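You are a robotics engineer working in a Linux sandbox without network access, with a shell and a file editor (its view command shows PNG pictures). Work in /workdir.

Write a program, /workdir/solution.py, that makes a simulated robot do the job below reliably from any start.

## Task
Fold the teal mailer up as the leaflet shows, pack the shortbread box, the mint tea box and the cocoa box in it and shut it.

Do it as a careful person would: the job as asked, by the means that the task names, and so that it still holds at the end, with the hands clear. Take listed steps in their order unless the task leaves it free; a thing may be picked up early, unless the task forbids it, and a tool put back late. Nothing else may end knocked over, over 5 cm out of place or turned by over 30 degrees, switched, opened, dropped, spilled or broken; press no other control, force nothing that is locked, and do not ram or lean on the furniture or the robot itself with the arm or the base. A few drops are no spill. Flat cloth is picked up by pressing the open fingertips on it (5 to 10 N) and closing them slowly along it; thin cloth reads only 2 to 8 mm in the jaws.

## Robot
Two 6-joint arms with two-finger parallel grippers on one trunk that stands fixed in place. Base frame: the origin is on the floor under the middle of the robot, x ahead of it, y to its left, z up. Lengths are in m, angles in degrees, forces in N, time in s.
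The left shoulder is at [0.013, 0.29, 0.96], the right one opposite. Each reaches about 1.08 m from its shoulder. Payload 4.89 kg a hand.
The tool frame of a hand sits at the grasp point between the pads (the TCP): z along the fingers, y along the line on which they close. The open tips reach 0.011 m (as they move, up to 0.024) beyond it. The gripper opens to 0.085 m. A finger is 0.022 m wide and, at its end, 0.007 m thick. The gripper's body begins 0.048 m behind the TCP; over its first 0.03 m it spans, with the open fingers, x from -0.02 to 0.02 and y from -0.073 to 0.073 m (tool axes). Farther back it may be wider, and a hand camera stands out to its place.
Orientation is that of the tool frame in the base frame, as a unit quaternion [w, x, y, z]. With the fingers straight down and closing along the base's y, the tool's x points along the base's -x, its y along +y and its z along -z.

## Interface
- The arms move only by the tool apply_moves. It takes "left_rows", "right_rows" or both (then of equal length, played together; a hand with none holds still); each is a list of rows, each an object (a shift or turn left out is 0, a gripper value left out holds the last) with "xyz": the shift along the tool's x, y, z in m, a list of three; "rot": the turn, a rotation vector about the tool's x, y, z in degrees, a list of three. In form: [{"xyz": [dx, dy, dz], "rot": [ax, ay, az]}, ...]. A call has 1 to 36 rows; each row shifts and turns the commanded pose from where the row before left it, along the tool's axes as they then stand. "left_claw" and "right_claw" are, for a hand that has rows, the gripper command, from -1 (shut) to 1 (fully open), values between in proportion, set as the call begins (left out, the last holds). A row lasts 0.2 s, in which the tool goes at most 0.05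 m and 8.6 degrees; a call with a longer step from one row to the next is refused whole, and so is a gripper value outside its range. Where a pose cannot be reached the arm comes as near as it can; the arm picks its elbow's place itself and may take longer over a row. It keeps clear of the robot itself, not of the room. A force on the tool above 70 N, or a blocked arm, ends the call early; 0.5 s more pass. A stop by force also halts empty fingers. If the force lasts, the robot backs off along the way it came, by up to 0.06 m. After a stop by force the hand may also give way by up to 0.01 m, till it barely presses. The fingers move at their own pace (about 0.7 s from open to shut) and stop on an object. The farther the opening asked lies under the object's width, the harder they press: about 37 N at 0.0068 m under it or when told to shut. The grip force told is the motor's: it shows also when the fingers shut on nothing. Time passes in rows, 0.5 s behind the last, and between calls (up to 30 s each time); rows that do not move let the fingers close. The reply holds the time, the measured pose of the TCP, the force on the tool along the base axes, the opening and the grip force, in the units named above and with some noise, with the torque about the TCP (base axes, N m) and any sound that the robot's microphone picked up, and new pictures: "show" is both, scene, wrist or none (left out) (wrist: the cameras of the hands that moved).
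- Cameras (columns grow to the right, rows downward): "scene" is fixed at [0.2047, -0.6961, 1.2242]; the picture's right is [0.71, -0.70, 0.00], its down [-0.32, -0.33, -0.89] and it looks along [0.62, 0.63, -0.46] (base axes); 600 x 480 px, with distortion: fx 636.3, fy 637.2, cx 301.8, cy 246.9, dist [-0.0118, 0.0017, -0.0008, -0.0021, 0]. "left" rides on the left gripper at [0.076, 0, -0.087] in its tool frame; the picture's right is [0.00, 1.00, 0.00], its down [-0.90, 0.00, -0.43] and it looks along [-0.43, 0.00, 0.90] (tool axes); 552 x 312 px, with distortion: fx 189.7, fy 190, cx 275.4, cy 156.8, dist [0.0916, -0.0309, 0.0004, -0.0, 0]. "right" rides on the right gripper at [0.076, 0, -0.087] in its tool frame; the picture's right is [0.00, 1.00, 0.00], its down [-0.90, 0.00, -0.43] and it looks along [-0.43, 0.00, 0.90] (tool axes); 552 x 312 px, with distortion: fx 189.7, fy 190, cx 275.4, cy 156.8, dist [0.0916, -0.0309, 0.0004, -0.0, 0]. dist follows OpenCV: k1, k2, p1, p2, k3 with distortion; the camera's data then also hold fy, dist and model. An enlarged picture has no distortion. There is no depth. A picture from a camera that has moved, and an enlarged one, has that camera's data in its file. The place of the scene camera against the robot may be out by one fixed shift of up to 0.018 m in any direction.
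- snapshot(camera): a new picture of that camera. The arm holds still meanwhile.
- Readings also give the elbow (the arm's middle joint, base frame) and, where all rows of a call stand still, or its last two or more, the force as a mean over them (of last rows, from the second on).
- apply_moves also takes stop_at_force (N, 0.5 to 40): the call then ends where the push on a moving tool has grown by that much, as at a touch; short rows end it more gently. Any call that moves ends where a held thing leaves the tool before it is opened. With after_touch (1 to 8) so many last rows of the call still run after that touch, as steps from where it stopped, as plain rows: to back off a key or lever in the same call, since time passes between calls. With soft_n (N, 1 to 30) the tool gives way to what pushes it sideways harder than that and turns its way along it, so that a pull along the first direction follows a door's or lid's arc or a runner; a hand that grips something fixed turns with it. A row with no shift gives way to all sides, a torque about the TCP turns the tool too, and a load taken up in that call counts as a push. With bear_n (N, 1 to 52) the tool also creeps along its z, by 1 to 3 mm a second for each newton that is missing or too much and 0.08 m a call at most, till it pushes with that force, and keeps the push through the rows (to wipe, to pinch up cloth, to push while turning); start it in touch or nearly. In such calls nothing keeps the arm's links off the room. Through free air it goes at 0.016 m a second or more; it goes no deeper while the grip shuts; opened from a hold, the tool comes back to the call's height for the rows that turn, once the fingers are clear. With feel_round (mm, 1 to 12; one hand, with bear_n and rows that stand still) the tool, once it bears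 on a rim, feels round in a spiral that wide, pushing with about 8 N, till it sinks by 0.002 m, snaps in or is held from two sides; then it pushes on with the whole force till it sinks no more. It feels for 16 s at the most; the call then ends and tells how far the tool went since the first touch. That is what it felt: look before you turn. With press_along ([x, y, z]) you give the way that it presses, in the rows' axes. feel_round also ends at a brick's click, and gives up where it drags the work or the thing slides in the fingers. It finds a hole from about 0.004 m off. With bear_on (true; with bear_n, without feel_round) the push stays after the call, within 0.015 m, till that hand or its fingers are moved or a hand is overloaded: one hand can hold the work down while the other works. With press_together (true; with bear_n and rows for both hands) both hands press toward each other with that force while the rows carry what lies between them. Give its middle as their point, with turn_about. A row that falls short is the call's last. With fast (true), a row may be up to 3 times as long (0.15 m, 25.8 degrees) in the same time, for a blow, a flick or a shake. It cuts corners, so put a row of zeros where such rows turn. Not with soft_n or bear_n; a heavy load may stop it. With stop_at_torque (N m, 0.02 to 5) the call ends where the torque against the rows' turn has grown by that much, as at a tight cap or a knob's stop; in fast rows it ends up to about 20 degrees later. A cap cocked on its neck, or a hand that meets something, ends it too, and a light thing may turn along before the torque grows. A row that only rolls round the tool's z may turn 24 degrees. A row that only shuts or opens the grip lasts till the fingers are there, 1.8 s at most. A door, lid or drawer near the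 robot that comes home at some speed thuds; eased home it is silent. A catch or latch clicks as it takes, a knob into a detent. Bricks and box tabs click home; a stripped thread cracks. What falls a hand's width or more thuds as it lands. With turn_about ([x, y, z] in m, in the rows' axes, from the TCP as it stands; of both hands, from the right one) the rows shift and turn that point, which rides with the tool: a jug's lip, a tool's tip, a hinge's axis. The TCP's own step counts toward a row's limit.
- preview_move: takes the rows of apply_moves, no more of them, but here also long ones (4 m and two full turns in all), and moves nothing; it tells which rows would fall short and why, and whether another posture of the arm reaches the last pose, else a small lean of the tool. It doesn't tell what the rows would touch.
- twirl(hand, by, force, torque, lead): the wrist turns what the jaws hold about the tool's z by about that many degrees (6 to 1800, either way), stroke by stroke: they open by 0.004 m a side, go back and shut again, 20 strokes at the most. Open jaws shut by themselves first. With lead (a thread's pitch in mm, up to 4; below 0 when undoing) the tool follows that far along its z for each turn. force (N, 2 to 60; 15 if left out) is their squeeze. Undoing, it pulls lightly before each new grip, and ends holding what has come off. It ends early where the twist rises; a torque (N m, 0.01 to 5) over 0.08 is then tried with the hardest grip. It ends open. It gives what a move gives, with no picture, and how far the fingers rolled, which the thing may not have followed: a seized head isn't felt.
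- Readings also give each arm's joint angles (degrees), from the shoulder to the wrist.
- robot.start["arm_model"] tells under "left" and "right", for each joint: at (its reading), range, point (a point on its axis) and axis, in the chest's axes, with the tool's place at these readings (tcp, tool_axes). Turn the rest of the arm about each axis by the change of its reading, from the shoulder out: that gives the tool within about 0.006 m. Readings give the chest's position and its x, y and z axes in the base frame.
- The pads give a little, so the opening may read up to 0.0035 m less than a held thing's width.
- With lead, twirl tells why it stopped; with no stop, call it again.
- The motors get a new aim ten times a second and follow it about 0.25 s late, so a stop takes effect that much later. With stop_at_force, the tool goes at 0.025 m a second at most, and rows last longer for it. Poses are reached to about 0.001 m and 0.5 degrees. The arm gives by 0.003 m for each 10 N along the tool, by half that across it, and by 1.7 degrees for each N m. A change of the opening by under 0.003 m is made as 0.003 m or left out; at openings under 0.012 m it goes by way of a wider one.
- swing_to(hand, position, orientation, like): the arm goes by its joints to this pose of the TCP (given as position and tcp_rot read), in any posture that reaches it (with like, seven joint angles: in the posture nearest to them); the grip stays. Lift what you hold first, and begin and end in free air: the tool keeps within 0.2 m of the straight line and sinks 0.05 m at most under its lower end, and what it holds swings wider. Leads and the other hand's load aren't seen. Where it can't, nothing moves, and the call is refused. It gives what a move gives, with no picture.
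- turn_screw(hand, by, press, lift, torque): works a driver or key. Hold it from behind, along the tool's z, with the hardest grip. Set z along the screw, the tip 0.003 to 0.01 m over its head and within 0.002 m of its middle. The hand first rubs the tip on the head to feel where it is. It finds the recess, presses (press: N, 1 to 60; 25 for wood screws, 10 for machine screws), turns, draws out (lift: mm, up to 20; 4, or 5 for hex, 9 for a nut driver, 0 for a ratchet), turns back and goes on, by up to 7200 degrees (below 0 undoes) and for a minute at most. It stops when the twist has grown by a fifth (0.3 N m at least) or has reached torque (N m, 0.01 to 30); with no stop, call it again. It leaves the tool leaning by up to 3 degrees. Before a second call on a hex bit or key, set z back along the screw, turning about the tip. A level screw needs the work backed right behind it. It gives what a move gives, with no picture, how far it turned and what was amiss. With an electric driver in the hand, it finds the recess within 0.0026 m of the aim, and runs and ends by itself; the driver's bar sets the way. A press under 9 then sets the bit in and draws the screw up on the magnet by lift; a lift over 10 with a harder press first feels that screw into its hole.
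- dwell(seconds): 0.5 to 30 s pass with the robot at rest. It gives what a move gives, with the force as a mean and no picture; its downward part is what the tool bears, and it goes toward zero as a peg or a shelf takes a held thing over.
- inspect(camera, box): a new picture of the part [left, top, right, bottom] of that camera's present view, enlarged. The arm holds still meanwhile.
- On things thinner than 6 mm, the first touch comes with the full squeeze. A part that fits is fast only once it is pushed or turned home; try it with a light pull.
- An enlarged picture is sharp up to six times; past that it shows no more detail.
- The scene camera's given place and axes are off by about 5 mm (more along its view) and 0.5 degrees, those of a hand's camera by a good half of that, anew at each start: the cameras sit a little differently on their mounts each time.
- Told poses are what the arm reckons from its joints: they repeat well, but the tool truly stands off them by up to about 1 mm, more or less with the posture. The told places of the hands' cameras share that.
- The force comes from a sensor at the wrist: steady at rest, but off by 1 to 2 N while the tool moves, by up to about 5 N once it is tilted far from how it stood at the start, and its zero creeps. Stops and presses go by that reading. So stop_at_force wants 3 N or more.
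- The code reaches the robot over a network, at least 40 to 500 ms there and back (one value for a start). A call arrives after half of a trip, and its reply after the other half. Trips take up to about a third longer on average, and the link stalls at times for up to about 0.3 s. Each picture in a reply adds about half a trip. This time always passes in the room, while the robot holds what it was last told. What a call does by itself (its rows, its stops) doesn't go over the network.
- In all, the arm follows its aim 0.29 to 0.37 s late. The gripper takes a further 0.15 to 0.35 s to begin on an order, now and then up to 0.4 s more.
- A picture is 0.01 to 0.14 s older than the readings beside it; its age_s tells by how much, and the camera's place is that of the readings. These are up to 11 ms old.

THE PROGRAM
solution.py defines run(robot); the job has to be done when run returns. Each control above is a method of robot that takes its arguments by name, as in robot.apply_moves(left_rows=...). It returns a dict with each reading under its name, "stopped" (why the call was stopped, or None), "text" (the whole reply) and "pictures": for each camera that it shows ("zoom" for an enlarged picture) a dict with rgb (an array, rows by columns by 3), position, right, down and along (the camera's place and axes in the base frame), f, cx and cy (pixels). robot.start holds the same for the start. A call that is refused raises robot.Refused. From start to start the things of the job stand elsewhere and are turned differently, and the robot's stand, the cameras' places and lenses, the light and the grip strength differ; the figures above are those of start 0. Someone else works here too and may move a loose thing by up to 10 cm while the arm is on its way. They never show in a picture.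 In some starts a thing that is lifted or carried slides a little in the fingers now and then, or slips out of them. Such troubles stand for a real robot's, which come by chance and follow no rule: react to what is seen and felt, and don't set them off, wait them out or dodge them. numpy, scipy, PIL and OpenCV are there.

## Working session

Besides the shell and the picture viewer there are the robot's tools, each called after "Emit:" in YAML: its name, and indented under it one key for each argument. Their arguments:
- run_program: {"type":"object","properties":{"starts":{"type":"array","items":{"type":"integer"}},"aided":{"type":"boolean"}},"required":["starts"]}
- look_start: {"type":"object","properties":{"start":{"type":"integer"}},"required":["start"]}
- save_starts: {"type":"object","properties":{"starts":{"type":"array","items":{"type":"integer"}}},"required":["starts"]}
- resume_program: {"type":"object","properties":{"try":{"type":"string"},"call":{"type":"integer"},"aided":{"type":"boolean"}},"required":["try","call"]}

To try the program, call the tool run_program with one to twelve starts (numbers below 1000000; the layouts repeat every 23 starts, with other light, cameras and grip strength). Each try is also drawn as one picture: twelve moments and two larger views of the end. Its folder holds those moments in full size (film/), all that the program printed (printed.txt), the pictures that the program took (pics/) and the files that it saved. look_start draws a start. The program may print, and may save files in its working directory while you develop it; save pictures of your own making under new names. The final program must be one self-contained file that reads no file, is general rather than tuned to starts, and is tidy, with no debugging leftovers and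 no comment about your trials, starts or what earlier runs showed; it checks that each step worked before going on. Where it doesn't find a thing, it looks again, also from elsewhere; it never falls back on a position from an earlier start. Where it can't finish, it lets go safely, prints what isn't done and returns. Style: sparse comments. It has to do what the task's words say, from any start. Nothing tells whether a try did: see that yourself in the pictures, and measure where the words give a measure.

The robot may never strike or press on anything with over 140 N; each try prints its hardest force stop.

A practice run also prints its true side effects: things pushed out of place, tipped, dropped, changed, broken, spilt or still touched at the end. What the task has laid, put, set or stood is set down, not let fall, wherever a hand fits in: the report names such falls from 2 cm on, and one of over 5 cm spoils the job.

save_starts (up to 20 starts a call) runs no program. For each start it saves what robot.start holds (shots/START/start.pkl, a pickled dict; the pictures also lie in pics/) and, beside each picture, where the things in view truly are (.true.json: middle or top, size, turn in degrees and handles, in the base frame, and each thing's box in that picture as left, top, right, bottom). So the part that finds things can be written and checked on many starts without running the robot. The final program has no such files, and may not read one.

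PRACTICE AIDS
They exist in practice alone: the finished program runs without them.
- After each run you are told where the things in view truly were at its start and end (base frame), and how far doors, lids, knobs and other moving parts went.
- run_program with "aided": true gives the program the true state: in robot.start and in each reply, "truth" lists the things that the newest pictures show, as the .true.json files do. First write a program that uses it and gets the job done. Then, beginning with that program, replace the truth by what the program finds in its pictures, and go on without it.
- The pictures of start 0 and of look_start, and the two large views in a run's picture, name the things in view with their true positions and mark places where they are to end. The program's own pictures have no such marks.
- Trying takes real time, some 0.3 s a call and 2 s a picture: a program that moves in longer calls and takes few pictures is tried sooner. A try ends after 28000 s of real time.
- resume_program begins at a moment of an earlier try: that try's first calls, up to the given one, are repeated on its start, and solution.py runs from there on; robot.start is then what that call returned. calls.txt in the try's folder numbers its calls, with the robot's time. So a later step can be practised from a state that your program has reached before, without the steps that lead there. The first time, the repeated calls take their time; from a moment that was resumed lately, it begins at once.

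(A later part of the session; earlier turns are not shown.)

```bash
cd /workdir; ls; cat dev/core.py
```

```text
dev
last.sh
mk.sh
old
pics
runs
shots
solution.py
start0
sur
tools
v
"""Folds the teal mailer at the table's edge, packs the three boxes and shuts it.

Lengths are in mm, angles in degrees. The mailer's frame has X to the right, Y toward the lid and Z up.
A side is +1 (right) or -1 (left); moves are written for the right side and mirrored.
"""
import cv2
import numpy as np
from scipy.optimize import least_squares, minimize
from scipy.spatial.transform import Rotation

RIGHT, LEFT = 1, -1
NAME = {RIGHT: 'right', LEFT: 'left'}
X, Y, Z = np.eye(3)
SHUT, OPEN = 0.0, 85.0


class Failed(Exception):
    pass


# ---------------------------------------------------------------- geometry

def sin(a):
    return np.sin(np.radians(a))


def cos(a):
    return np.cos(np.radians(a))


def wrap(a, period=360):
    return (a + period / 2) % period - period / 2


def turn(axis, angle):
    return Rotation.from_rotvec(np.asarray(axis, float) * np.radians(angle)).as_matrix()


def pose(p, R=np.eye(3)):
    T = np.eye(4)
    T[:3, :3], T[:3, 3] = R, p
    return T


def flat_pose(x, y, yaw, z=0.0):
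    return pose((x, y, z), turn(Z, yaw))


def yaw_of(T):
    return np.degrees(np.arctan2(T[1, 0], T[0, 0]))


def apply(T, points):
    return np.asarray(points, float) @ T[:3, :3].T + T[:3, 3]


def shifted(T, dx=0.0, dy=0.0, dz=0.0):
    return pose(T[:3, 3] + (dx, dy, dz), T[:3, :3])


def withdrawn(T, by):
    return T @ pose((0, 0, -by))


def blend(A, B, t):
    spin = Rotation.from_matrix(A[:3, :3].T @ B[:3, :3]).as_rotvec()
    return pose(A[:3, 3] + (B[:3, 3] - A[:3, 3]) * t, A[:3, :3] @ Rotation.from_rotvec(spin * t).as_matrix())


def apart(A, B):
    return np.linalg.norm(A[:3, 3] - B[:3, 3]), np.degrees(Rotation.from_matrix(A[:3, :3].T @ B[:3, :3]).magnitude())


def tip_reach(width):
    return np.interp(width, [0, 22, 45, 66, 85], [24, 23.5, 21.5, 17, 11])


def hand(point, tilt=0.0, heading=90.0, camera=-90.0, width=SHUT, corner=(0, 0)):
    """Tool pose with the fingertips (or a corner of them, in tool x and y) at point.

    The fingers point down with the camera toward the azimuth `camera`, then tilt to point toward `heading`.
    """
    R = turn((sin(heading), -cos(heading), 0), tilt) @ turn(Z, camera) @ np.diag([1.0, -1, -1])
    return pose(np.asarray(point, float) - R @ (*corner, tip_reach(width)), R)


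def mirrored(T, side):
    return np.diag([side, 1.0, 1, 1]) @ T @ np.diag([1.0, side, 1, 1])


# ---------------------------------------------------------------- arms

JOINT_LOW = np.array([-170, -95, 12, -64, 8, -172])
JOINT_HIGH = np.array([170, 110, 160, 270, 170, 172])


def solve_arm(side, T):
    """Joint angles and the points from shoulder to wrist, or None where the pose is out of reach."""
    flip = np.diag([1.0, side, 1])
    R, shoulder = flip @ T[:3, :3] @ flip, np.array([60.0, -420, 960])
    wrist = flip @ T[:3, 3] - 242 * R[:, 2] - shoulder
    q1 = np.degrees(np.arctan2(wrist[1], wrist[0]) - np.arcsin(min(1, 134 / np.hypot(*wrist[:2]))))
    A = turn(Z, q1)
    along, wrist = A.T @ R[:, 2], A.T @ wrist
    q5 = np.degrees(np.arccos(np.clip(along[1], -1, 1)))
    pitch = np.degrees(np.arctan2(-along[0], -along[2]))
    fore = wrist - 100 * np.array([cos(pitch), 0, -sin(pitch)])
    bend = (fore[0] ** 2 + fore[2] ** 2 - 425 ** 2 - 392 ** 2) / (2 * 425 * 392)
    if abs(bend) > 1:
        return None
    q3 = np.degrees(np.arccos(bend))
    q2 = np.degrees(np.arctan2(fore[0], fore[2]) - np.arctan2(392 * sin(q3), 425 + 392 * cos(q3)))
    across = (A @ turn(Y, pitch) @ turn(-X, q5)).T @ R[:, 0]
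    q = np.array([q1, q2, q3, (q2 + q3 - pitch + 76) % 360 - 76, q5, np.degrees(np.arctan2(across[2], -across[0]))])
    if (q < JOINT_LOW).any() or (q > JOINT_HIGH).any():
        return None
    points = np.array([(425 * sin(q2), 7, 425 * cos(q2)), (fore[0], 7, fore[2]), fore, wrist])
    return q, (points @ A.T + shoulder) @ flip


class Arms:
    def __init__(self, robot):
        self.robot = robot
        self.reply = robot.start
        self.aim = {side: self.measured(side) for side in NAME}

    def read(self, side, what):
        return np.asarray(self.reply[f'{NAME[side]}_{what}'], float)

    def measured(self, side):
        return pose(self.read(side, 'position') * 1000, Rotation.from_quat(np.roll(self.read(side, 'tcp_rot'), -1)).as_matrix())

    def width(self, side):
        return float(self.read(side, 'grip_width')) * 1000

    def force(self, side):
        return self.read(side, 'ft_force')

    def plan(self, paths, step, rest):
        track = {side: [self.aim[side]] for side in paths}
        for i in range(max(map(len, paths.values()))):
            legs = {side: (track[side][-1], path[min(i, len(path) - 1)]) for side, path in paths.items()}
            count = max(1, *(int(np.ceil(max(np.divide(apart(*leg), (step, 8.2))) - 1e-6)) for leg in legs.values()))
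            for side, leg in legs.items():
                track[side] += [blend(*leg, (k + 1) / count) for k in range(count)]
        return {side: poses + poses[-1:] * rest for side, poses in track.items()}

    def move(self, paths, widths=None, step=45.0, rest=0, **options):
        """Plays the paths (lists of poses by side) together; returns True where a call was stopped."""
        track = self.plan(paths, step, rest)
        for side, poses in track.items():
            if any(solve_arm(side, T) is None for T in poses[1:]):
                raise Failed(f'the {NAME[side]} hand cannot reach {poses[-1][:3, 3].round()}')
        total = len(next(iter(track.values()))) - 1
        for first in range(0, total, 36):
            last, call = min(first + 36, total), dict(options)
            for side, poses in track.items():
                steps = [np.linalg.inv(poses[i]) @ poses[i + 1] for i in range(first, last)]
                call[NAME[side] + '_rows'] = [{'xyz': (D[:3, 3] / 1000).tolist(),
                                               'rot': Rotation.from_matrix(D[:3, :3]).as_rotvec(degrees=True).tolist()} for D in steps]
                if widths and side in widths and first == 0:
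                    call[NAME[side] + '_claw'] = float(np.clip(widths[side] / 42.5 - 1, -1, 1))
            self.reply = self.robot.apply_moves(**call)
            stopped = bool(self.reply['stopped']) or 'out of reach' in self.reply['text']
            for side in track:
                adrift = apart(track[side][last], self.measured(side))[0] > 2 and np.linalg.norm(self.force(side)) < 6
                self.aim[side] = self.measured(side) if stopped or adrift or 'bear_n' in options else track[side][last]
            if stopped:
                return True
        return False

    def go(self, paths, widths=None, **options):
        if self.move(paths, widths, **options) and 'held thing' in (self.reply['stopped'] or ''):
            self.move({side: path[-1:] for side, path in paths.items()}, **options)
        elif self.reply['stopped'] or 'out of reach' in self.reply['text']:
            raise Failed(self.reply['stopped'] or next(line for line in self.reply['text'].splitlines() if 'out of reach' in line))

    def grip(self, side, width):
        self.move({side: [self.aim[side]]}, {side: width}, rest=2)

    def bear(self, side, force):
        """Presses straight down and keeps pressing while the other hand works."""
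        down = self.aim[side][:3, :3].T @ -Z
        self.move({side: [self.aim[side]]}, rest=4, bear_n=force, bear_on=True, press_along=down.tolist())

    def dwell(self, seconds):
        self.reply = self.robot.dwell(seconds=seconds)
```

```bash
cd /workdir; cat dev/fold.py; echo ------; cat dev/dbg.py; echo ------; cat dev/t1.py; cat mk.sh last.sh
```

```text
# ---------------------------------------------------------------- folding

CARD = 3.0
WALL_Y, SIDE_X, EAR_X, WING_X = 58.9, 93.2, 89.8, 82.0
WALL_HEIGHT, LID_LENGTH = 59.0, 114.3
TABLE_EDGE_Y = -38.0
STANDBY = hand((230, -90, 170))


def arc(start, end, step=12):
    return np.linspace(start, end, int(np.ceil(abs(end - start) / step)) + 1)


class Folder:
    def __init__(self, arms, frame):
        self.arms, self.frame = arms, frame

    def placed(self, side, path):
        return [self.frame @ mirrored(T, side) for T in path]

    def go(self, side, path, width=None, **options):
        self.arms.go({side: self.placed(side, path)}, None if width is None else {side: width}, **options)

    def both(self, right, left, widths=None, **options):
        self.arms.go({RIGHT: self.placed(RIGHT, right), LEFT: self.placed(LEFT, left)}, widths, **options)

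    def hold(self, side, T, width, force=30, via=()):
        self.go(side, [*via, shifted(T, dz=70), shifted(T, dz=6)], width)
        self.go(side, [shifted(T, dz=-2)], step=4)
        self.arms.bear(side, force)

    def back_wall(self, over=142):
        """Pressing the overhanging front down tips the lid up, so that a finger fits under it and swings the wall over."""
        def holder(y, z, tilt=60):
            return hand((0, y, z), tilt, 90, width=OPEN, corner=(11, 0))

        def lifter(angle, x=64.0, radius=105.0):
            heading, tilt = np.interp(angle, [15, 60], [185, 225]), np.interp(angle, [15, 110], [65, 45])
            return hand((x, WALL_Y + radius * cos(angle), 1.5 + radius * sin(angle)), tilt, heading, camera=heading)

        self.both([shifted(lifter(6, 165), dz=70), lifter(6, 165)], [holder(-85, 70, 35), holder(-85, 8, 35)], {RIGHT: SHUT, LEFT: OPEN})
        self.go(LEFT, [holder(-85, -15, 35)], step=5)
        self.note('seesaw')
        self.go(RIGHT, [lifter(6)], step=20)
        self.go(LEFT, [holder(-85, 14, 35), holder(-45, 22, 45), holder(-18, 22), holder(-18, 1)], step=10)
        self.arms.bear(LEFT, 35)
        self.note('held')
        self.go(RIGHT, [lifter(a) for a in arc(6, 95)], step=12)
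        self.note('back up')
        self.go(RIGHT, [lifter(92, 10, 48)] + [lifter(a, 10, 48) for a in arc(92, over - 7)], step=8)
        self.arms.dwell(7)
        self.note('back over')
        away = shifted(lifter(90, 10, 48), dy=45, dz=10)
        self.go(RIGHT, [lifter(a, 10, 48) for a in arc(over - 7, 90)] + [away], step=15)
        self.both([shifted(away, dx=210, dy=15, dz=30), shifted(lifter(20, 240), dy=-120, dz=120), STANDBY], [holder(-30, 40), holder(-40, 80, 30)])
        self.note('back')

    def front_wall(self, over=142):
        def pusher(angle):
            return hand((60, -WALL_Y - 45 * cos(angle), 1.5 + 45 * sin(angle)), 38, 90, corner=(-11, 0))

        self.hold(LEFT, hand((30, 12, CARD), width=45), 45)
        start = pusher(-28)
        self.go(RIGHT, [shifted(start, dy=-35, dz=110), shifted(start, dy=-35), start])
        self.go(RIGHT, [pusher(a) for a in arc(-28, over - 4)], step=8)
        self.arms.dwell(7)
        self.note('front over')
        self.go(RIGHT, [pusher(a) for a in arc(over - 4, 66)] + [shifted(pusher(66), dy=-30, dz=70), STANDBY], step=20)
        self.note('front')

    def ear(self, side, end):
        """Swings the front (end -1) or back (end +1) ear in, pushing low so that its wall stays up."""
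        def pusher(angle):
            along, behind = np.array([cos(angle), -end * sin(angle)]), np.array([sin(angle), end * cos(angle)])
            point = (EAR_X, end * (WALL_Y + 2)) + 34 * along + 11 * behind
            heading = 180 + end * np.interp(angle, [60, 150], [0, -15])
            return hand((*point, 16), 50, heading, camera=heading + 90)

        start = shifted(pusher(0), dy=end * 14)
        self.go(side, [shifted(start, dx=70, dz=90), shifted(start, dx=70, dz=15), start], SHUT)
        self.go(side, [pusher(a) for a in arc(0, 150)], step=8)
        self.arms.dwell(1.5)
        self.note('ear over')
        self.go(side, [pusher(a) for a in arc(150, 80)] + [shifted(pusher(80), dx=70, dz=80)], step=20)
        self.note('ear')

    def lift_side(self, side):
        def lifter(angle):
            return hand((SIDE_X + 50 * cos(angle), -50, 1.5 + 50 * sin(angle)), 38, 90, corner=(-11, 0))

        start = lifter(-25)
        self.go(side, [shifted(start, dy=-50, dz=110), shifted(start, dy=-50), start], SHUT)
        self.go(side, [lifter(a) for a in arc(-25, 50)], step=8)
        self.note('side over')
        self.go(side, [lifter(a) for a in arc(50, 15)] + [shifted(lifter(15), dy=-40), shifted(lifter(15), dx=60, dy=-60, dz=80)], step=20)
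        self.note('side')

    def roll_side(self, side):
        """One fingertip drives the flap up and over; the other ends outside the wall, and the jaws press the tabs home."""
        def driver(x, z, tilt, width=45.0):
            return hand((x, 0, z), tilt, 180, width=width, corner=(0, width / 2))

        def swung(angle):
            return driver(SIDE_X + 105 * cos(angle), 1.5 + 105 * sin(angle), np.interp(angle, [25, 60], [50, 60]))

        def curled(angle, tilt):
            return driver(SIDE_X - 46 * sin(angle), 60.5 + 46 * cos(angle), tilt)

        self.go(side, [shifted(swung(27), dx=50, dz=70), shifted(swung(27), dx=45, dz=5), swung(27)], 45)
        self.note('under')
        self.go(side, [swung(a) for a in arc(27, 89)], step=12)
        self.note('up')
        self.go(side, [curled(a, np.interp(a, [0, 45, 90, 125], [60, 38, 18, 6])) for a in arc(0, 125)], step=7)
        self.note('curled')
        for width, z in ((45, 30), (33, 26), (22, 25), (12, 25)):
            T = hand((95.5 - width / 2, 0, z), width=width)
            self.go(side, [T], step=5)
            self.arms.grip(side, width)
            self.note(f'squeeze {width}')
        self.arms.grip(side, SHUT)
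        self.note('squeezed')
        self.arms.grip(side, 30)
        self.go(side, [shifted(T, dz=70), STANDBY])
        self.note('rolled')

    def hold_floor(self, side):
        self.hold(side, hand((25, 0, CARD), 25, 180, camera=0, width=20, corner=(11, 0)), 20)

    def let_go(self, side):
        self.arms.go({side: [shifted(self.arms.aim[side], dz=90), *self.placed(side, [STANDBY])]})

------

import pickle
_log = open('log.txt', 'w')
TR = {}
def log(*a):
    _log.write(' '.join(str(x) for x in a) + '\n'); _log.flush()
def truth(reply):
    for t in reply.get('truth') or []: TR[t['name'].replace('teal mailer ', '')] = t
def true_frame():
    m = TR['teal mailer']; return flat_pose(m['centre'][0] * 1000, m['centre'][1] * 1000, m['yaw'], 740)
SHORT = lambda n: ''.join(w[0] for w in n.split())
LOOK = True
def note(self, tag):
    a = self.arms; sur = 'OPT' in globals()
    extra = [l for l in a.reply['text'].split('\n') if l and not l.startswith(('time_s', 'left_', 'right_', 'chest', 'left joints', 'right joints'))]
    if sur: truth(a.reply)
    elif LOOK:
        for t in TR.values(): t['old'] = 1
        truth(a.robot.snapshot(camera='scene'))
    D = np.linalg.inv(self.frame) @ true_frame() if 'teal mailer' in TR else np.eye(4)
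    R = self.frame[:3, :3].T
    log(f"{a.reply['time_s']:6.1f} {tag:11s}", 'off', D[:2, 3].round(), round(yaw_of(D), 1), 'tilt', TR.get('teal mailer', {}).get('tilt'), '|', *[f"{SHORT(k)}{'?' if 'old' in t else '='}{t['now']:.0f}" for k, t in sorted(TR.items()) if abs(t.get('now', 0)) > 1.5],
        '| L', (R @ a.force(LEFT)).round(), round(a.width(LEFT)), 'R', (R @ a.force(RIGHT)).round(), round(a.width(RIGHT)), *extra, a.robot.touched() if sur else '')
Folder.note = note

def aided_drag(a, goal, side=RIGHT):
    G = hand((0, 30, CARD), width=OPEN)
    for it in range(6):
        M = true_frame(); d = apart(M, goal); log('drag', M[:2, 3], yaw_of(M))
        if d[0] < 2.5 and d[1] < 1.5: break
        aim = blend(M, goal, 1.2)
        a.go({side: [shifted(M @ G, dz=30), shifted(M @ G, dz=2)]}, {side: OPEN})
        a.go({side: [shifted(M @ G, dz=-3)]}, step=2)
        a.go({side: [shifted(aim @ G, dz=-3)]}, step=20)
        a.go({side: [shifted(aim @ G, dz=30)]}, show='wrist'); truth(a.reply)

def relocate(self):
    a = self.arms
    truth(a.reply if 'OPT' in globals() else a.robot.snapshot(camera='scene'))
    self.frame = true_frame()
Folder.relocate = relocate

------
def run(robot):
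    a = Arms(robot); f = Folder(a, None); f.relocate()
    f.both([STANDBY], [STANDBY])
    f.back_wall(); f.relocate(); f.front_wall(); f.let_go(LEFT)
    for side in (RIGHT, LEFT):
        f.relocate(); f.hold_floor(-side); f.ear(side, -1); f.ear(side, 1); f.go(side, [STANDBY]); f.let_go(-side)
    if 'OPT' in globals():
        for side in (LEFT, RIGHT):
            f.relocate(); f.hold_floor(-side); f.lift_side(side); f.roll_side(side); f.let_go(-side)
    f.note('end')
#!/bin/bash
cd /workdir; for f in "$@"; do cat dev/$f.py; done > solution.py; python3 -c "import ast;ast.parse(open('solution.py').read())"
#!/bin/bash
cd /workdir; d=$(ls -d runs/* | sort -V | tail -1); echo $d; date; grep -v '^  *[\^~]\|frozen\|robot_link\|runpy' $d/printed.txt | tail -${1:-8} | cut -c1-300; cat $(find $d -name log.txt) | cut -c1-420
```

View /workdir/start0/pics/000_scene.png

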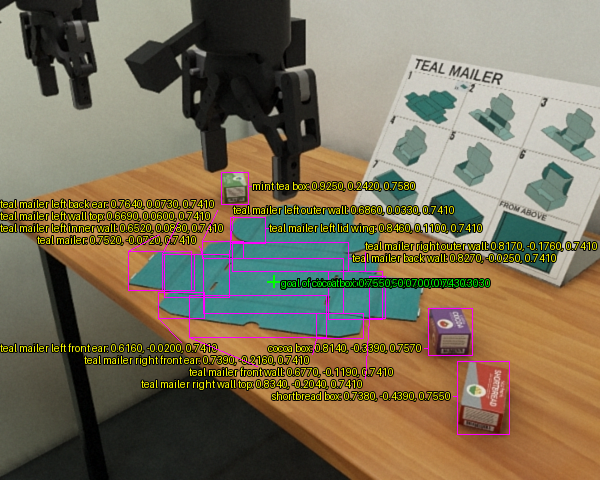

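```bash
cd /workdir; cat sur/sim.py; echo -----; cat sur/run.py; echo -----; cat sur/view.py; echo ----; cat sur/kin.py
```

```text
"""Local stand-in for the robot: mailer, two grippers, table (geometry checks only)."""
import numpy as np, mujoco, cv2, pickle, copy
from scipy.spatial.transform import Rotation as Rot
from scipy.spatial import ConvexHull
EAR=[(90,61.5),(142,61.5),(145,65),(145,100),(120,113.5),(90,116)]
WING=[(82,226.5),(132,208),(132,169),(123,153),(115,141),(108,134),(97,125.5),(90,123),(82,121.5)]
def rect(a,b,c,d): return [(a,c),(b,c),(b,d),(a,d)]
PAN={'front wall':('base',(0,-58.9),(-1,0),rect(-90,90,-117.3,-58.9),180),
 'back wall':('base',(0,58.9),(1,0),rect(-90,90,58.9,117.9),180),
 'lid':('back wall',(0,117.9),(1,0),rect(-82.5,82.5,117.9,232.2),165),
 'tuck flap':('lid',(0,232.2),(1,0),[(-77.5,232.2),(77.5,232.2),(77.5,263),(71,278.5),(55.5,285),(-55.5,285),(-71,278.5),(-77.5,263)],155)}
for s,n in((1,'right'),(-1,'left')):
    m=lambda P,t=1:[(s*x,t*y) for x,y in P];ax=(0,-s)
    PAN[n+' front ear']=('front wall',(s*89.8,-88),ax,m(EAR,-1),55)
    PAN[n+' back ear']=('back wall',(s*89.8,88),ax,m(EAR),55)
    PAN[n+' lid wing']=('lid',(s*82,174),ax,m(WING),75)
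    PAN[n+' outer wall']=('base',(s*93.2,0),ax,m(rect(93.2,152.2,-60.3,60.3)),120)
    PAN[n+' wall top']=(n+' outer wall',(s*152.2,0),ax,m(rect(152.2,159.1,-56,56)),112)
    PAN[n+' inner wall']=(n+' wall top',(s*159.1,0),ax,m([(159.1,-56),(216,-53),(216,53),(159.1,56)]),112)
BOX={'shortbread box':(.08,.045,.03),'mint tea box':(.075,.045,.036),'cocoa box':(.06,.042,.034)}
def tipz(h): return np.interp(h,[0,.011,.0225,.033,.0425],[.024,.0235,.0215,.017,.011])
def f(v): return ' '.join('%.6g'%x for x in np.ravel(v))
def xml(edge,mpose,boxes,starts):
    A='';
    def body(n,o):
        nonlocal A
        par,piv,ax,P,L=PAN[n];piv=np.array(piv,float)
        A+=f'<mesh name="{n}" vertex="{f([[(x-piv[0])/1e3,(y-piv[1])/1e3,z] for x,y in P for z in(-.0015,.0015)])}"/>'
        hi=100 if 'top' in n else 175
        return f'<body name="{n}" pos="{f([*(piv-o)/1e3,0])}"><joint name="{n}" axis="{ax[0]} {ax[1]} 0" range="-100 {hi}" armature="2e-5" damping="0.002"/><geom name="{n}" class="card" type="mesh" mesh="{n}"/>'+''.join(body(c,piv) for c in PAN if PAN[c][0]==n)+'</body>'
    B=''.join(body(c,np.zeros(2)) for c in PAN if PAN[c][0]=='base')
    a=np.radians(mpose[2])/2
    W=f'<body name="base" pos="{mpose[0]} {mpose[1]} .7415" quat="{np.cos(a)} 0 0 {np.sin(a)}"><freejoint/><geom name="base" class="card" type="box" size=".0932 .0589 .0015"/>{B}</body>'
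    for n,(x,y,yaw) in boxes.items():
        a=np.radians(yaw)/2;s=np.array(BOX[n])/2
        W+=f'<body name="{n}" pos="{x} {y} {.74+s[2]}" quat="{np.cos(a)} 0 0 {np.sin(a)}"><freejoint/><geom name="{n}" type="box" size="{f(s)}" mass=".05"/></body>'
    A+=f'<mesh name="palm" vertex="{f([[x,s*y,z] for x in(-.02,.02) for s in(-1,1) for y,z in((.022,-.048),(.041,-.083),(.041,-.103))])}"/>'
    act=eq=''
    for i,h in enumerate(('left','right')):
        G=lambda n,r:f'<geom name="{h}:{n}" contype="{2<<i}" conaffinity="{1+(4>>i)}" mass="0.01" {r}/>'
        W+=f'<body name="{h}" gravcomp="1" pos="{f(starts[h])}" quat="0 0 1 0"><freejoint name="{h}"/><inertial pos="0 0 0" mass="3" diaginertia=".03 .03 .03"/>'
        W+=G('palm','type="mesh" mesh="palm"')+G('body','type="cylinder" size=".038 .05" pos="0 0 -.145"')+G('wrist','type="cylinder" size=".058 .055" pos="0 0 -.24"')
        W+=G('block','type="box" size=".012 .02 .018" pos="-.041 0 -.101"')+G('cam','type="box" size=".016 .014 .016" pos=".081 0 -.099"')+G('stalk','type="box" size=".02 .008 .008" pos=".05 0 -.112"')
        for s in(1,-1):
            W+=G(f'link{s}','type="box" size=".015 .006 .03"')+G(f'inner{s}','type="box" size=".0195 .004 .027"')+G(f'drive{s}','type="box" size=".013 .006 .018"')
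            W+=f'<body gravcomp="1" name="{h}{s}"><joint name="{h}{s}y" type="slide" axis="0 {s} 0" range="0 .0425" armature=".5" damping="150"/><joint name="{h}{s}z" type="slide" axis="0 0 1" armature=".5" damping="50"/>'
            W+=G(f'pad{s}',f'type="box" size=".011 .0035 .01875" pos="0 {s*.0035} -.01875"')+G(f'back{s}',f'type="box" size=".007 .003 .018" pos="0 {s*.0098} -.0245"')+G(f'fol{s}',f'type="box" size=".014 .014 .006" pos="0 {s*.0175} -.047"')+'</body>'
            act+=f'<position name="{h}{s}y" joint="{h}{s}y" kp="11000" forcerange="-37 37"/><position name="{h}{s}z" joint="{h}{s}z" kp="50000"/>'
        W+='</body>';eq+=f'<joint joint1="{h}1y" joint2="{h}-1y" solref=".004 1" solimp=".99 .999 .001"/>'
    return f'''<mujoco><option timestep="0.002" integrator="implicitfast" cone="elliptic" impratio="10"><flag multiccd="enable"/></option>
<default><geom friction="0.5" solref="0.004 1" solimp=".99 .999 .001"/><joint solreffriction=".004 1" solimpfriction=".999 .9999 .001" solreflimit=".004 1" solimplimit=".99 .999 .001"/><default class="card"><geom density="180"/></default></default>
<asset>{A}</asset><worldbody><geom name="table" type="box" size=".35 .565 .015" pos="{edge+.35} -.085 .725"/>{W}</worldbody><equality>{eq}</equality><actuator>{act}</actuator></mujoco>'''
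class Refused(Exception): pass
class Robot:
    Refused=Refused
    def __init__(s,edge=0.58,mpose=(0.622,0,-90),boxes={},keep=0.54):
        st={'left':(0.55,0.25,1.04),'right':(0.55,-0.3,1.04)};s.edge=edge;s.keep=keep
        s.m=m=mujoco.MjModel.from_xml_string(xml(edge,mpose,boxes,st));s.d=d=mujoco.MjData(m);s.boxes=boxes
        s.cmd={h:np.array([[-1,0,0,p[0]],[0,1,0,p[1]],[0,0,-1,p[2]],[0,0,0,1.]]) for h,p in st.items()}
        s.aim={h:s.cmd[h].copy() for h in st};s.w={h:.0425 for h in st};s.wn=dict(s.w);s.F={h:np.zeros(3) for h in st};s.bear={}
        for h in st:
            for k in(1,-1): d.joint(f'{h}{k}y').qpos=.0425;d.joint(f'{h}{k}z').qpos=.011
        s.j=np.array([m.joint(n).id for n in PAN]);s.qa=m.jnt_qposadr[s.j];s.da=m.jnt_dofadr[s.j];s.L=np.array([p[4] for p in PAN.values()])/180
        s.mx=np.zeros(len(PAN));s.n0=np.zeros(len(PAN));s.lock={};s.hist=[];s.seen={};s.names=[m.geom(i).name for i in range(m.ngeom)];s.peak=0
        s.bid={h:m.body(h).id for h in st};s.hd={h:m.jnt_dofadr[m.joint(h).id] for h in st}
        for h in st: m.dof_damping[s.hd[h]:s.hd[h]+3]=350;m.dof_damping[s.hd[h]+3:s.hd[h]+6]=3
        s.shape();mujoco.mj_forward(m,d);s.start=s.reply()
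    def shape(s):
        m,d=s.m,s.d
        for h in s.w:
            o=float(d.joint(h+'1y').qpos[0]);t=tipz(o)
            K=np.array([np.interp(o,[0,.0225,.0425],[.055,.061,.062]),np.interp(o,[0,.0225,.0425],[-.063,-.075,-.09])])
            for k in(1,-1):
                for n,a,b in(('link',(o+.0255,t-.049),K),('inner',(o+.008,t-.047),(.013,-.083)),('drive',K,(.031,-.09))):
                    g=m.geom(f'{h}:{n}{k}');a=np.array(a)*(k,1);b=np.array(b)*(k,1);c=(a+b)/2;an=-np.arctan2(*(a-b))
                    g.pos[:]=(0,*c);g.quat[:]=(np.cos(an/2),np.sin(an/2),0,0);g.size[2]=np.linalg.norm(a-b)/2+.003;m.geom_sameframe[g.id]=0
                    m.geom_rbound[g.id]=.1;m.geom_aabb[g.id,3:]=g.size
                d.actuator(f'{h}{k}y').ctrl=s.wn[h];d.actuator(f'{h}{k}z').ctrl=t
            b=s.bid[h];m.bvh_aabb[m.body_bvhadr[b]:m.body_bvhadr[b]+m.body_bvhnum[b]]=(0,0,0,.35,.35,.35)
    def crease(s,dt):
        q=np.degrees(s.d.qpos[s.qa]);s.mx=np.maximum(s.mx,np.abs(q));a=np.maximum(s.mx,21)
        M=np.interp(a,[21,35,50,180],[.27,.2,.17,.19])*s.L
        el=np.interp(a,[21,40,72,113,131,161,180],[21,30,44,62,69,77,84])
        sg=np.sign(q-s.n0);over=np.maximum(np.abs(q-s.n0)-np.where(sg*s.n0<0,np.minimum(el,30),el),0);s.n0+=sg*over
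        tgt=s.keep*q;cr=(q>40)&(tgt>s.n0);s.n0[cr]+=(tgt-s.n0)[cr]*dt/2.5
        k=M/(el+7.8);s.m.jnt_stiffness[s.j]=np.degrees(k);s.m.qpos_spring[s.qa]=np.radians(s.n0);s.m.dof_frictionloss[s.da]=k*7.8
        for n in('left','right'):
            i=[list(PAN).index(n+t) for t in(' outer wall',' wall top',' inner wall')]
            if abs(q[i[0]]-90)<5 and abs(q[i].sum()-270)<4: s.lock[n]=1
            if n in s.lock:
                s.m.jnt_stiffness[s.j[i]]=3;s.m.qpos_spring[s.qa[i]]=np.pi/2
    def tick(s):
        m,d=s.m,s.d
        for h in s.w: s.wn[h]+=np.clip(s.w[h]-s.wn[h],-.0012,.0012)
        s.shape();s.crease(.02)
        for h in s.w:
            b=s.bid[h];s.aim[h][:3,3]+=(s.cmd[h][:3,3]-s.aim[h][:3,3])*.25
            s.aim[h][:3,:3]=Rot.from_rotvec(Rot.from_matrix(s.cmd[h][:3,:3]@s.aim[h][:3,:3].T).as_rotvec()*.25).as_matrix()@s.aim[h][:3,:3]
            R=d.xmat[b].reshape(3,3);F=R@(np.array([6000,6000,3300])*(R.T@(s.aim[h][:3,3]-d.xpos[b])))
            d.xfrc_applied[b,:3]=F;d.xfrc_applied[b,3:]=34*Rot.from_matrix(s.aim[h][:3,:3]@R.T).as_rotvec()
        mujoco.mj_step(m,d,10)
        for h in s.w: s.F[h]=np.zeros(3)
        c6=np.zeros(6)
        for i,c in enumerate(d.contact):
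            a,b=s.names[c.geom1],s.names[c.geom2]
            if ':' in a or ':' in b:
                mujoco.mj_contactForce(m,d,i,c6);F=c.frame.reshape(3,3).T@c6[:3]
                for n,k in((a,-1),(b,1)):
                    if ':' in n: s.F[n.split(':')[0]]+=k*F
                key=tuple(sorted((a,b),key=lambda n:':' not in n))
                if c6[0]>.05 and not(key[1]=='base' and 'pad' in key[0]): s.seen[key]=max(s.seen.get(key,0),c6[0])
        s.peak=max(s.peak,*[np.linalg.norm(v) for v in s.F.values()])
        for h,(n,ax) in s.bear.items(): s.cmd[h][:3,3]+=ax*np.clip((n+s.F[h]@ax)*.0006,-.016,.016)*.02
        if round(d.time/.02)%25==0: s.hist.append(s.frame())
    def frame(s): return dict(t=s.d.time,pos=s.d.geom_xpos.copy(),mat=s.d.geom_xmat.copy(),size=s.m.geom_size.copy())
    def reply(s,stopped=None):
        d=s.d;r={'stopped':stopped,'text':'','time_s':round(d.time,1),'pictures':{}}
        for h in s.w:
            b=s.bid[h];r.update({h+'_position':d.xpos[b].round(4).tolist(),h+'_tcp_rot':d.xquat[b].tolist(),h+'_ft_force':s.F[h].round(1).tolist(),h+'_grip_width':round(2*float(d.joint(h+'1y').qpos[0]),4),h+'_grasp_force':float(abs(d.actuator(h+'1y').force[0]))})
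        T=[]
        for n,b in(('teal mailer','base'),*[(k,k) for k in s.boxes]):
            R=d.body(b).xmat;T.append({'name':n,'centre':d.body(b).xpos.round(4).tolist(),'yaw':round(np.degrees(np.arctan2(R[3],R[0])),1),'tilt':round(np.degrees(np.arccos(min(R[8],1))),1)})
        r['truth']=T+[{'name':'teal mailer '+n,'now':round(float(np.degrees(d.qpos[a])))} for n,a in zip(PAN,s.qa)]
        return r
    def touched(s):
        o=' '.join(f'[{a}~{b} {v:.0f}]' for (a,b),v in s.seen.items())+f' peak {s.peak:.0f}';s.seen={};s.peak=0;return o
    def dwell(s,seconds):
        for _ in range(int(seconds/.02)): s.tick()
        return s.reply()
    def apply_moves(s,left_rows=None,right_rows=None,left_claw=None,right_claw=None,show=None,stop_at_force=None,bear_n=None,bear_on=False,press_along=(0,0,1),**kw):
        rows={h:r for h,r in(('left',left_rows),('right',right_rows)) if r};stopped=None
        for h,c in(('left',left_claw),('right',right_claw)):
            if c is not None: s.w[h]=(c+1)*.02125-(.0035 if c==-1 else 0)
        for h in rows:
            s.bear.pop(h,None)
            if bear_n: s.bear[h]=(bear_n,s.cmd[h][:3,:3]@np.array(press_along,float))
        F0={h:s.F[h].copy() for h in rows}
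        for i in range(len(next(iter(rows.values())))):
            n=10
            for h in rows:
                L=np.linalg.norm(rows[h][i].get('xyz',(0,0,0)));assert L<=.0501 and np.linalg.norm(rows[h][i].get('rot',(0,0,0))[:2])<=8.61
                if stop_at_force: n=max(n,int(L/.025/.02))
            base={h:s.cmd[h].copy() for h in rows};prev={h:np.zeros(3) for h in rows}
            for k in range(n):
                for h in rows:
                    p=base[h][:3,:3]@np.array(rows[h][i].get('xyz',(0,0,0)))*(k+1)/n;s.cmd[h][:3,3]+=p-prev[h];prev[h]=p
                    s.cmd[h][:3,:3]=base[h][:3,:3]@Rot.from_rotvec(np.radians(rows[h][i].get('rot',(0,0,0)))*(k+1)/n).as_matrix()
                s.tick()
                if stop_at_force and any(np.linalg.norm(s.F[h]-F0[h])>stop_at_force for h in rows): stopped='the force changed by as much as was asked'
                if any(np.linalg.norm(s.F[h])>70 for h in rows): stopped='force over 70 N'
                if stopped: break
            if stopped:
                for h in rows: s.cmd[h][:3,3]=s.d.xpos[s.bid[h]];s.aim[h]=s.cmd[h].copy()
                break
        s.dwell(.5+(1 if bear_n else 0))
        if not bear_on:
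            for h in rows: s.bear.pop(h,None)
        return s.reply(stopped)
    def meshes(s):
        m=s.m;out=[]
        for i,n in enumerate(s.names):
            t=m.geom_type[i]
            if t==7: a=m.mesh_vertadr[m.geom_dataid[i]];P=m.mesh_vert[a:a+m.mesh_vertnum[m.geom_dataid[i]]].astype(float)
            elif t==5: P=np.array([[np.cos(a),np.sin(a),z] for a in np.arange(12)*np.pi/6 for z in(-1,1)],float)
            else: P=np.array([[x,y,z] for x in(-1,1) for y in(-1,1) for z in(-1,1)],float)
            out.append((n,int(t),P,ConvexHull(P).simplices))
        return out
def render(meshes,fr,centre,az,el,span=0.42,px=400):
    a,e=np.radians([az,el]);al=np.array([np.cos(a)*np.cos(e),np.sin(a)*np.cos(e),-np.sin(e)]);rt=np.array([np.sin(a),-np.cos(a),0]);C=np.array([rt,np.cross(al,rt),al])
    img=np.full((px,px,3),255,np.uint8);zb=np.full((px,px),1e9);ids=np.zeros((px,px),int);L=np.array([-.3,-.55,-.78])
    for i,(n,t,P,S) in enumerate(meshes):
        z=fr['size'][i];P=P if t==7 else P*((z[0],z[0],z[1]) if t==5 else z)
        Q=(P@fr['mat'][i].reshape(3,3).T+fr['pos'][i]-centre)@C.T/span*px+(px/2,px/2,0);mid=Q.mean(0)
        col=np.array((150,190,230) if n=='table' else ((60,60,230) if 'pad' in n else (170,130,110) if n[0]=='l' else (130,130,130)) if ':' in n else (60,200,60) if 'box' in n else (60,200,230) if 'ear' in n else (220,120,220) if 'wing' in n else (200,200,60))
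        for tri in Q[S]:
            N=np.cross(tri[1]-tri[0],tri[2]-tri[0]);N/=np.linalg.norm(N)+1e-12
            if N@(tri[0]-mid)<0: N=-N
            if N[2]>-1e-3: continue
            lo=np.clip(np.floor(tri[:,:2].min(0)),0,px).astype(int);hi=np.clip(np.ceil(tri[:,:2].max(0))+1,0,px).astype(int)
            if (hi<=lo).any(): continue
            mk=np.zeros((hi[1]-lo[1],hi[0]-lo[0]),np.uint8);cv2.fillConvexPoly(mk,np.round((tri[:,:2]-lo)*16).astype(np.int32),1,shift=4)
            v,u=np.nonzero(mk);u=u+lo[0];v=v+lo[1];D=np.clip(tri[0,2]-(N[0]*(u-tri[0,0])+N[1]*(v-tri[0,1]))/N[2],tri[:,2].min(),tri[:,2].max());k=D<zb[v,u]
            zb[v[k],u[k]]=D[k];img[v[k],u[k]]=col*(.55+.45*max(N@L,0));ids[v[k],u[k]]=i
    img[:-1,:-1][(ids[:-1,:-1]!=ids[1:,:-1])|(ids[:-1,:-1]!=ids[:-1,1:])]//=2
    cv2.putText(img,'%.1f'%fr['t'],(4,14),0,.45,(0,0,0));return img
-----
import sys,pickle,traceback,os,time
sys.path.insert(0,'/workdir/sur');import sim
os.chdir('/workdir/sur');o=dict(a.split('=') for a in sys.argv[1:] if '=' in a)
src=''.join(open(f'/workdir/dev/{a}.py').read() for a in sys.argv[1:] if '=' not in a);open('all.py','w').write(src)
e=float(o.get('edge',.58));r=sim.Robot(e,(e+.038,float(o.get('y',0)),-90),keep=float(o.get('keep',.54)),boxes=eval(o.get('boxes','{}')));g={'OPT':o};exec(compile(src,'all.py','exec'),g);t=time.time()
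try: g['run'](r)
except Exception: print([(x.name,x.lineno) for x in traceback.extract_tb(sys.exc_info()[2])][2:],repr(sys.exc_info()[1]),r.touched(),r.d.time)
pickle.dump((r.meshes(),r.hist),open('hist.pkl','wb'));L=open('log.txt').read().replace('right','R').replace('left','L');i=L.find(o.get('from',''));print(L[max(0,L.rfind('\n',0,i)):] if 'from' in o else L,'real',round(time.time()-t))
-----
"""view.py az,el[;az,el] t1 t2 ... [span=] -> v/m.png"""
import sys,pickle,numpy as np,cv2
sys.path.insert(0,'/workdir/sur');import sim
M,H=pickle.load(open('/workdir/sur/hist.pkl','rb'));o=dict(a.split('=') for a in sys.argv[2:] if '=' in a)
ts=[float(a) for a in sys.argv[2:] if '=' not in a];views=[tuple(map(float,v.split(','))) for v in sys.argv[1].split('/')]
b=[m[0] for m in M].index('base');px=int(o.get('px',330));I=[]
for v in views:
    for t in ts:
        fr=min(H,key=lambda f:abs(f['t']-t));I.append(sim.render(M,fr,fr['pos'][b]+(float(o.get('x',0.02)),float(o.get('y',0)),float(o.get('z',.07))),*v,float(o.get('span',.42)),px))
n=min(len(I),int(o.get('n',4)));I+=[I[0]*0]*(-len(I)%n)
cv2.imwrite('/workdir/v/m.png',np.vstack([np.hstack(I[i:i+n]) for i in range(0,len(I),n)]))
----
"""kinematic dry run: joint ranges, stand clearance and arm-arm distance per step, over table positions"""
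import sys,os,numpy as np,collections
os.chdir('/workdir/sur');from scipy.spatial.transform import Rotation as Rot
o=dict(a.split('=') for a in sys.argv[1:] if '=' in a)
src=''.join(open(f'/workdir/dev/{a}.py').read() for a in sys.argv[1:] if '=' not in a)
S=collections.defaultdict(list)
def links(g,side,T):
    q,P=g['solve_arm'](side,T);ax=(P[2]-P[1])/127
    L=[(P[0],P[1],42),(P[1]-ax*50,P[2]+ax*55,45),(P[2]-(P[3]-P[2])*.5,P[3]+(P[3]-P[2])*.55,45),(P[3]-T[:3,2]*50,T[:3,3]-T[:3,2]*120,43)]
    pts=np.vstack([np.linspace(a,b,12) for a,b,r in L]);return q,P,pts,np.repeat([r for a,b,r in L],12)
for e in (530,625):
  for y in eval(o.get('ys','(-40,)')):
    g={'OPT':o};exec(src,g);g['JOINT_LOW'][:]=-999;g['JOINT_HIGH'][:]=999
    class R:
        def __init__(s):
            s.T={1:g['hand']((550,-300,1000),camera=180),-1:g['hand']((550,250,1000),camera=180)};s.buf=[];s.start=s.reply()
        def reply(s):
            r={'stopped':None,'text':'','time_s':0,'truth':[{'name':'teal mailer','centre':[(e+38)/1e3,y/1e3,.741],'yaw':-90}]}
            for k,n in g['NAME'].items(): r.update({n+'_position':s.T[k][:3,3]/1e3,n+'_tcp_rot':np.roll(Rot.from_matrix(s.T[k][:3,:3]).as_quat(),1),n+'_ft_force':np.zeros(3),n+'_grip_width':0})
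            return r
        def dwell(s,seconds): return s.reply()
        def apply_moves(s,**k):
            for i in range(len(k.get('left_rows') or k['right_rows'])):
                for h,n in g['NAME'].items():
                    if n+'_rows' in k: r=k[n+'_rows'][i];s.T[h]=s.T[h]@g['pose'](np.array(r['xyz'])*1e3,Rot.from_rotvec(r['rot'],degrees=True).as_matrix())
                A,B=links(g,1,s.T[1]),links(g,-1,s.T[-1])
                d=(np.linalg.norm(A[2][:,None]-B[2],axis=2)-A[3][:,None]-B[3]).min()
                st=min(max(p[0]-210,p[2]-850) for p in (A[1][2],B[1][2],A[1][3],B[1][3]))
                s.buf.append((*np.minimum(A[0],B[0])[2:],*np.maximum(A[0],B[0])[2:],d,st,min((X[2][:,2]-X[3]).min() for X in (A,B))-740))
            return s.reply()
    r=R();n=[0]
    def note(self,tag): S[(n[0],tag)]+=r.buf;r.buf=[];n[0]+=1
    g['Folder'].note=note
    try: g['run'](r)
    except Exception as x: print(e,y,repr(x),n)
for k,v in S.items():
    if v:
        v=np.array(v);lo,hi=v.min(0),v.max(0);bad=(lo[:4]<(12,-60,10,-170)).any() or (hi[4:8]>(158,266,168,170)).any() or lo[8]<15 or lo[9]<0
        if bad or 'all' in o: print(k,'q3-6',[f'{a:.0f}..{b:.0f}' for a,b in zip(lo[:4],hi[4:8])],'arms %.0f stand %.0f table %.0f'%tuple(lo[8:]),'BAD'*int(bad))
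```

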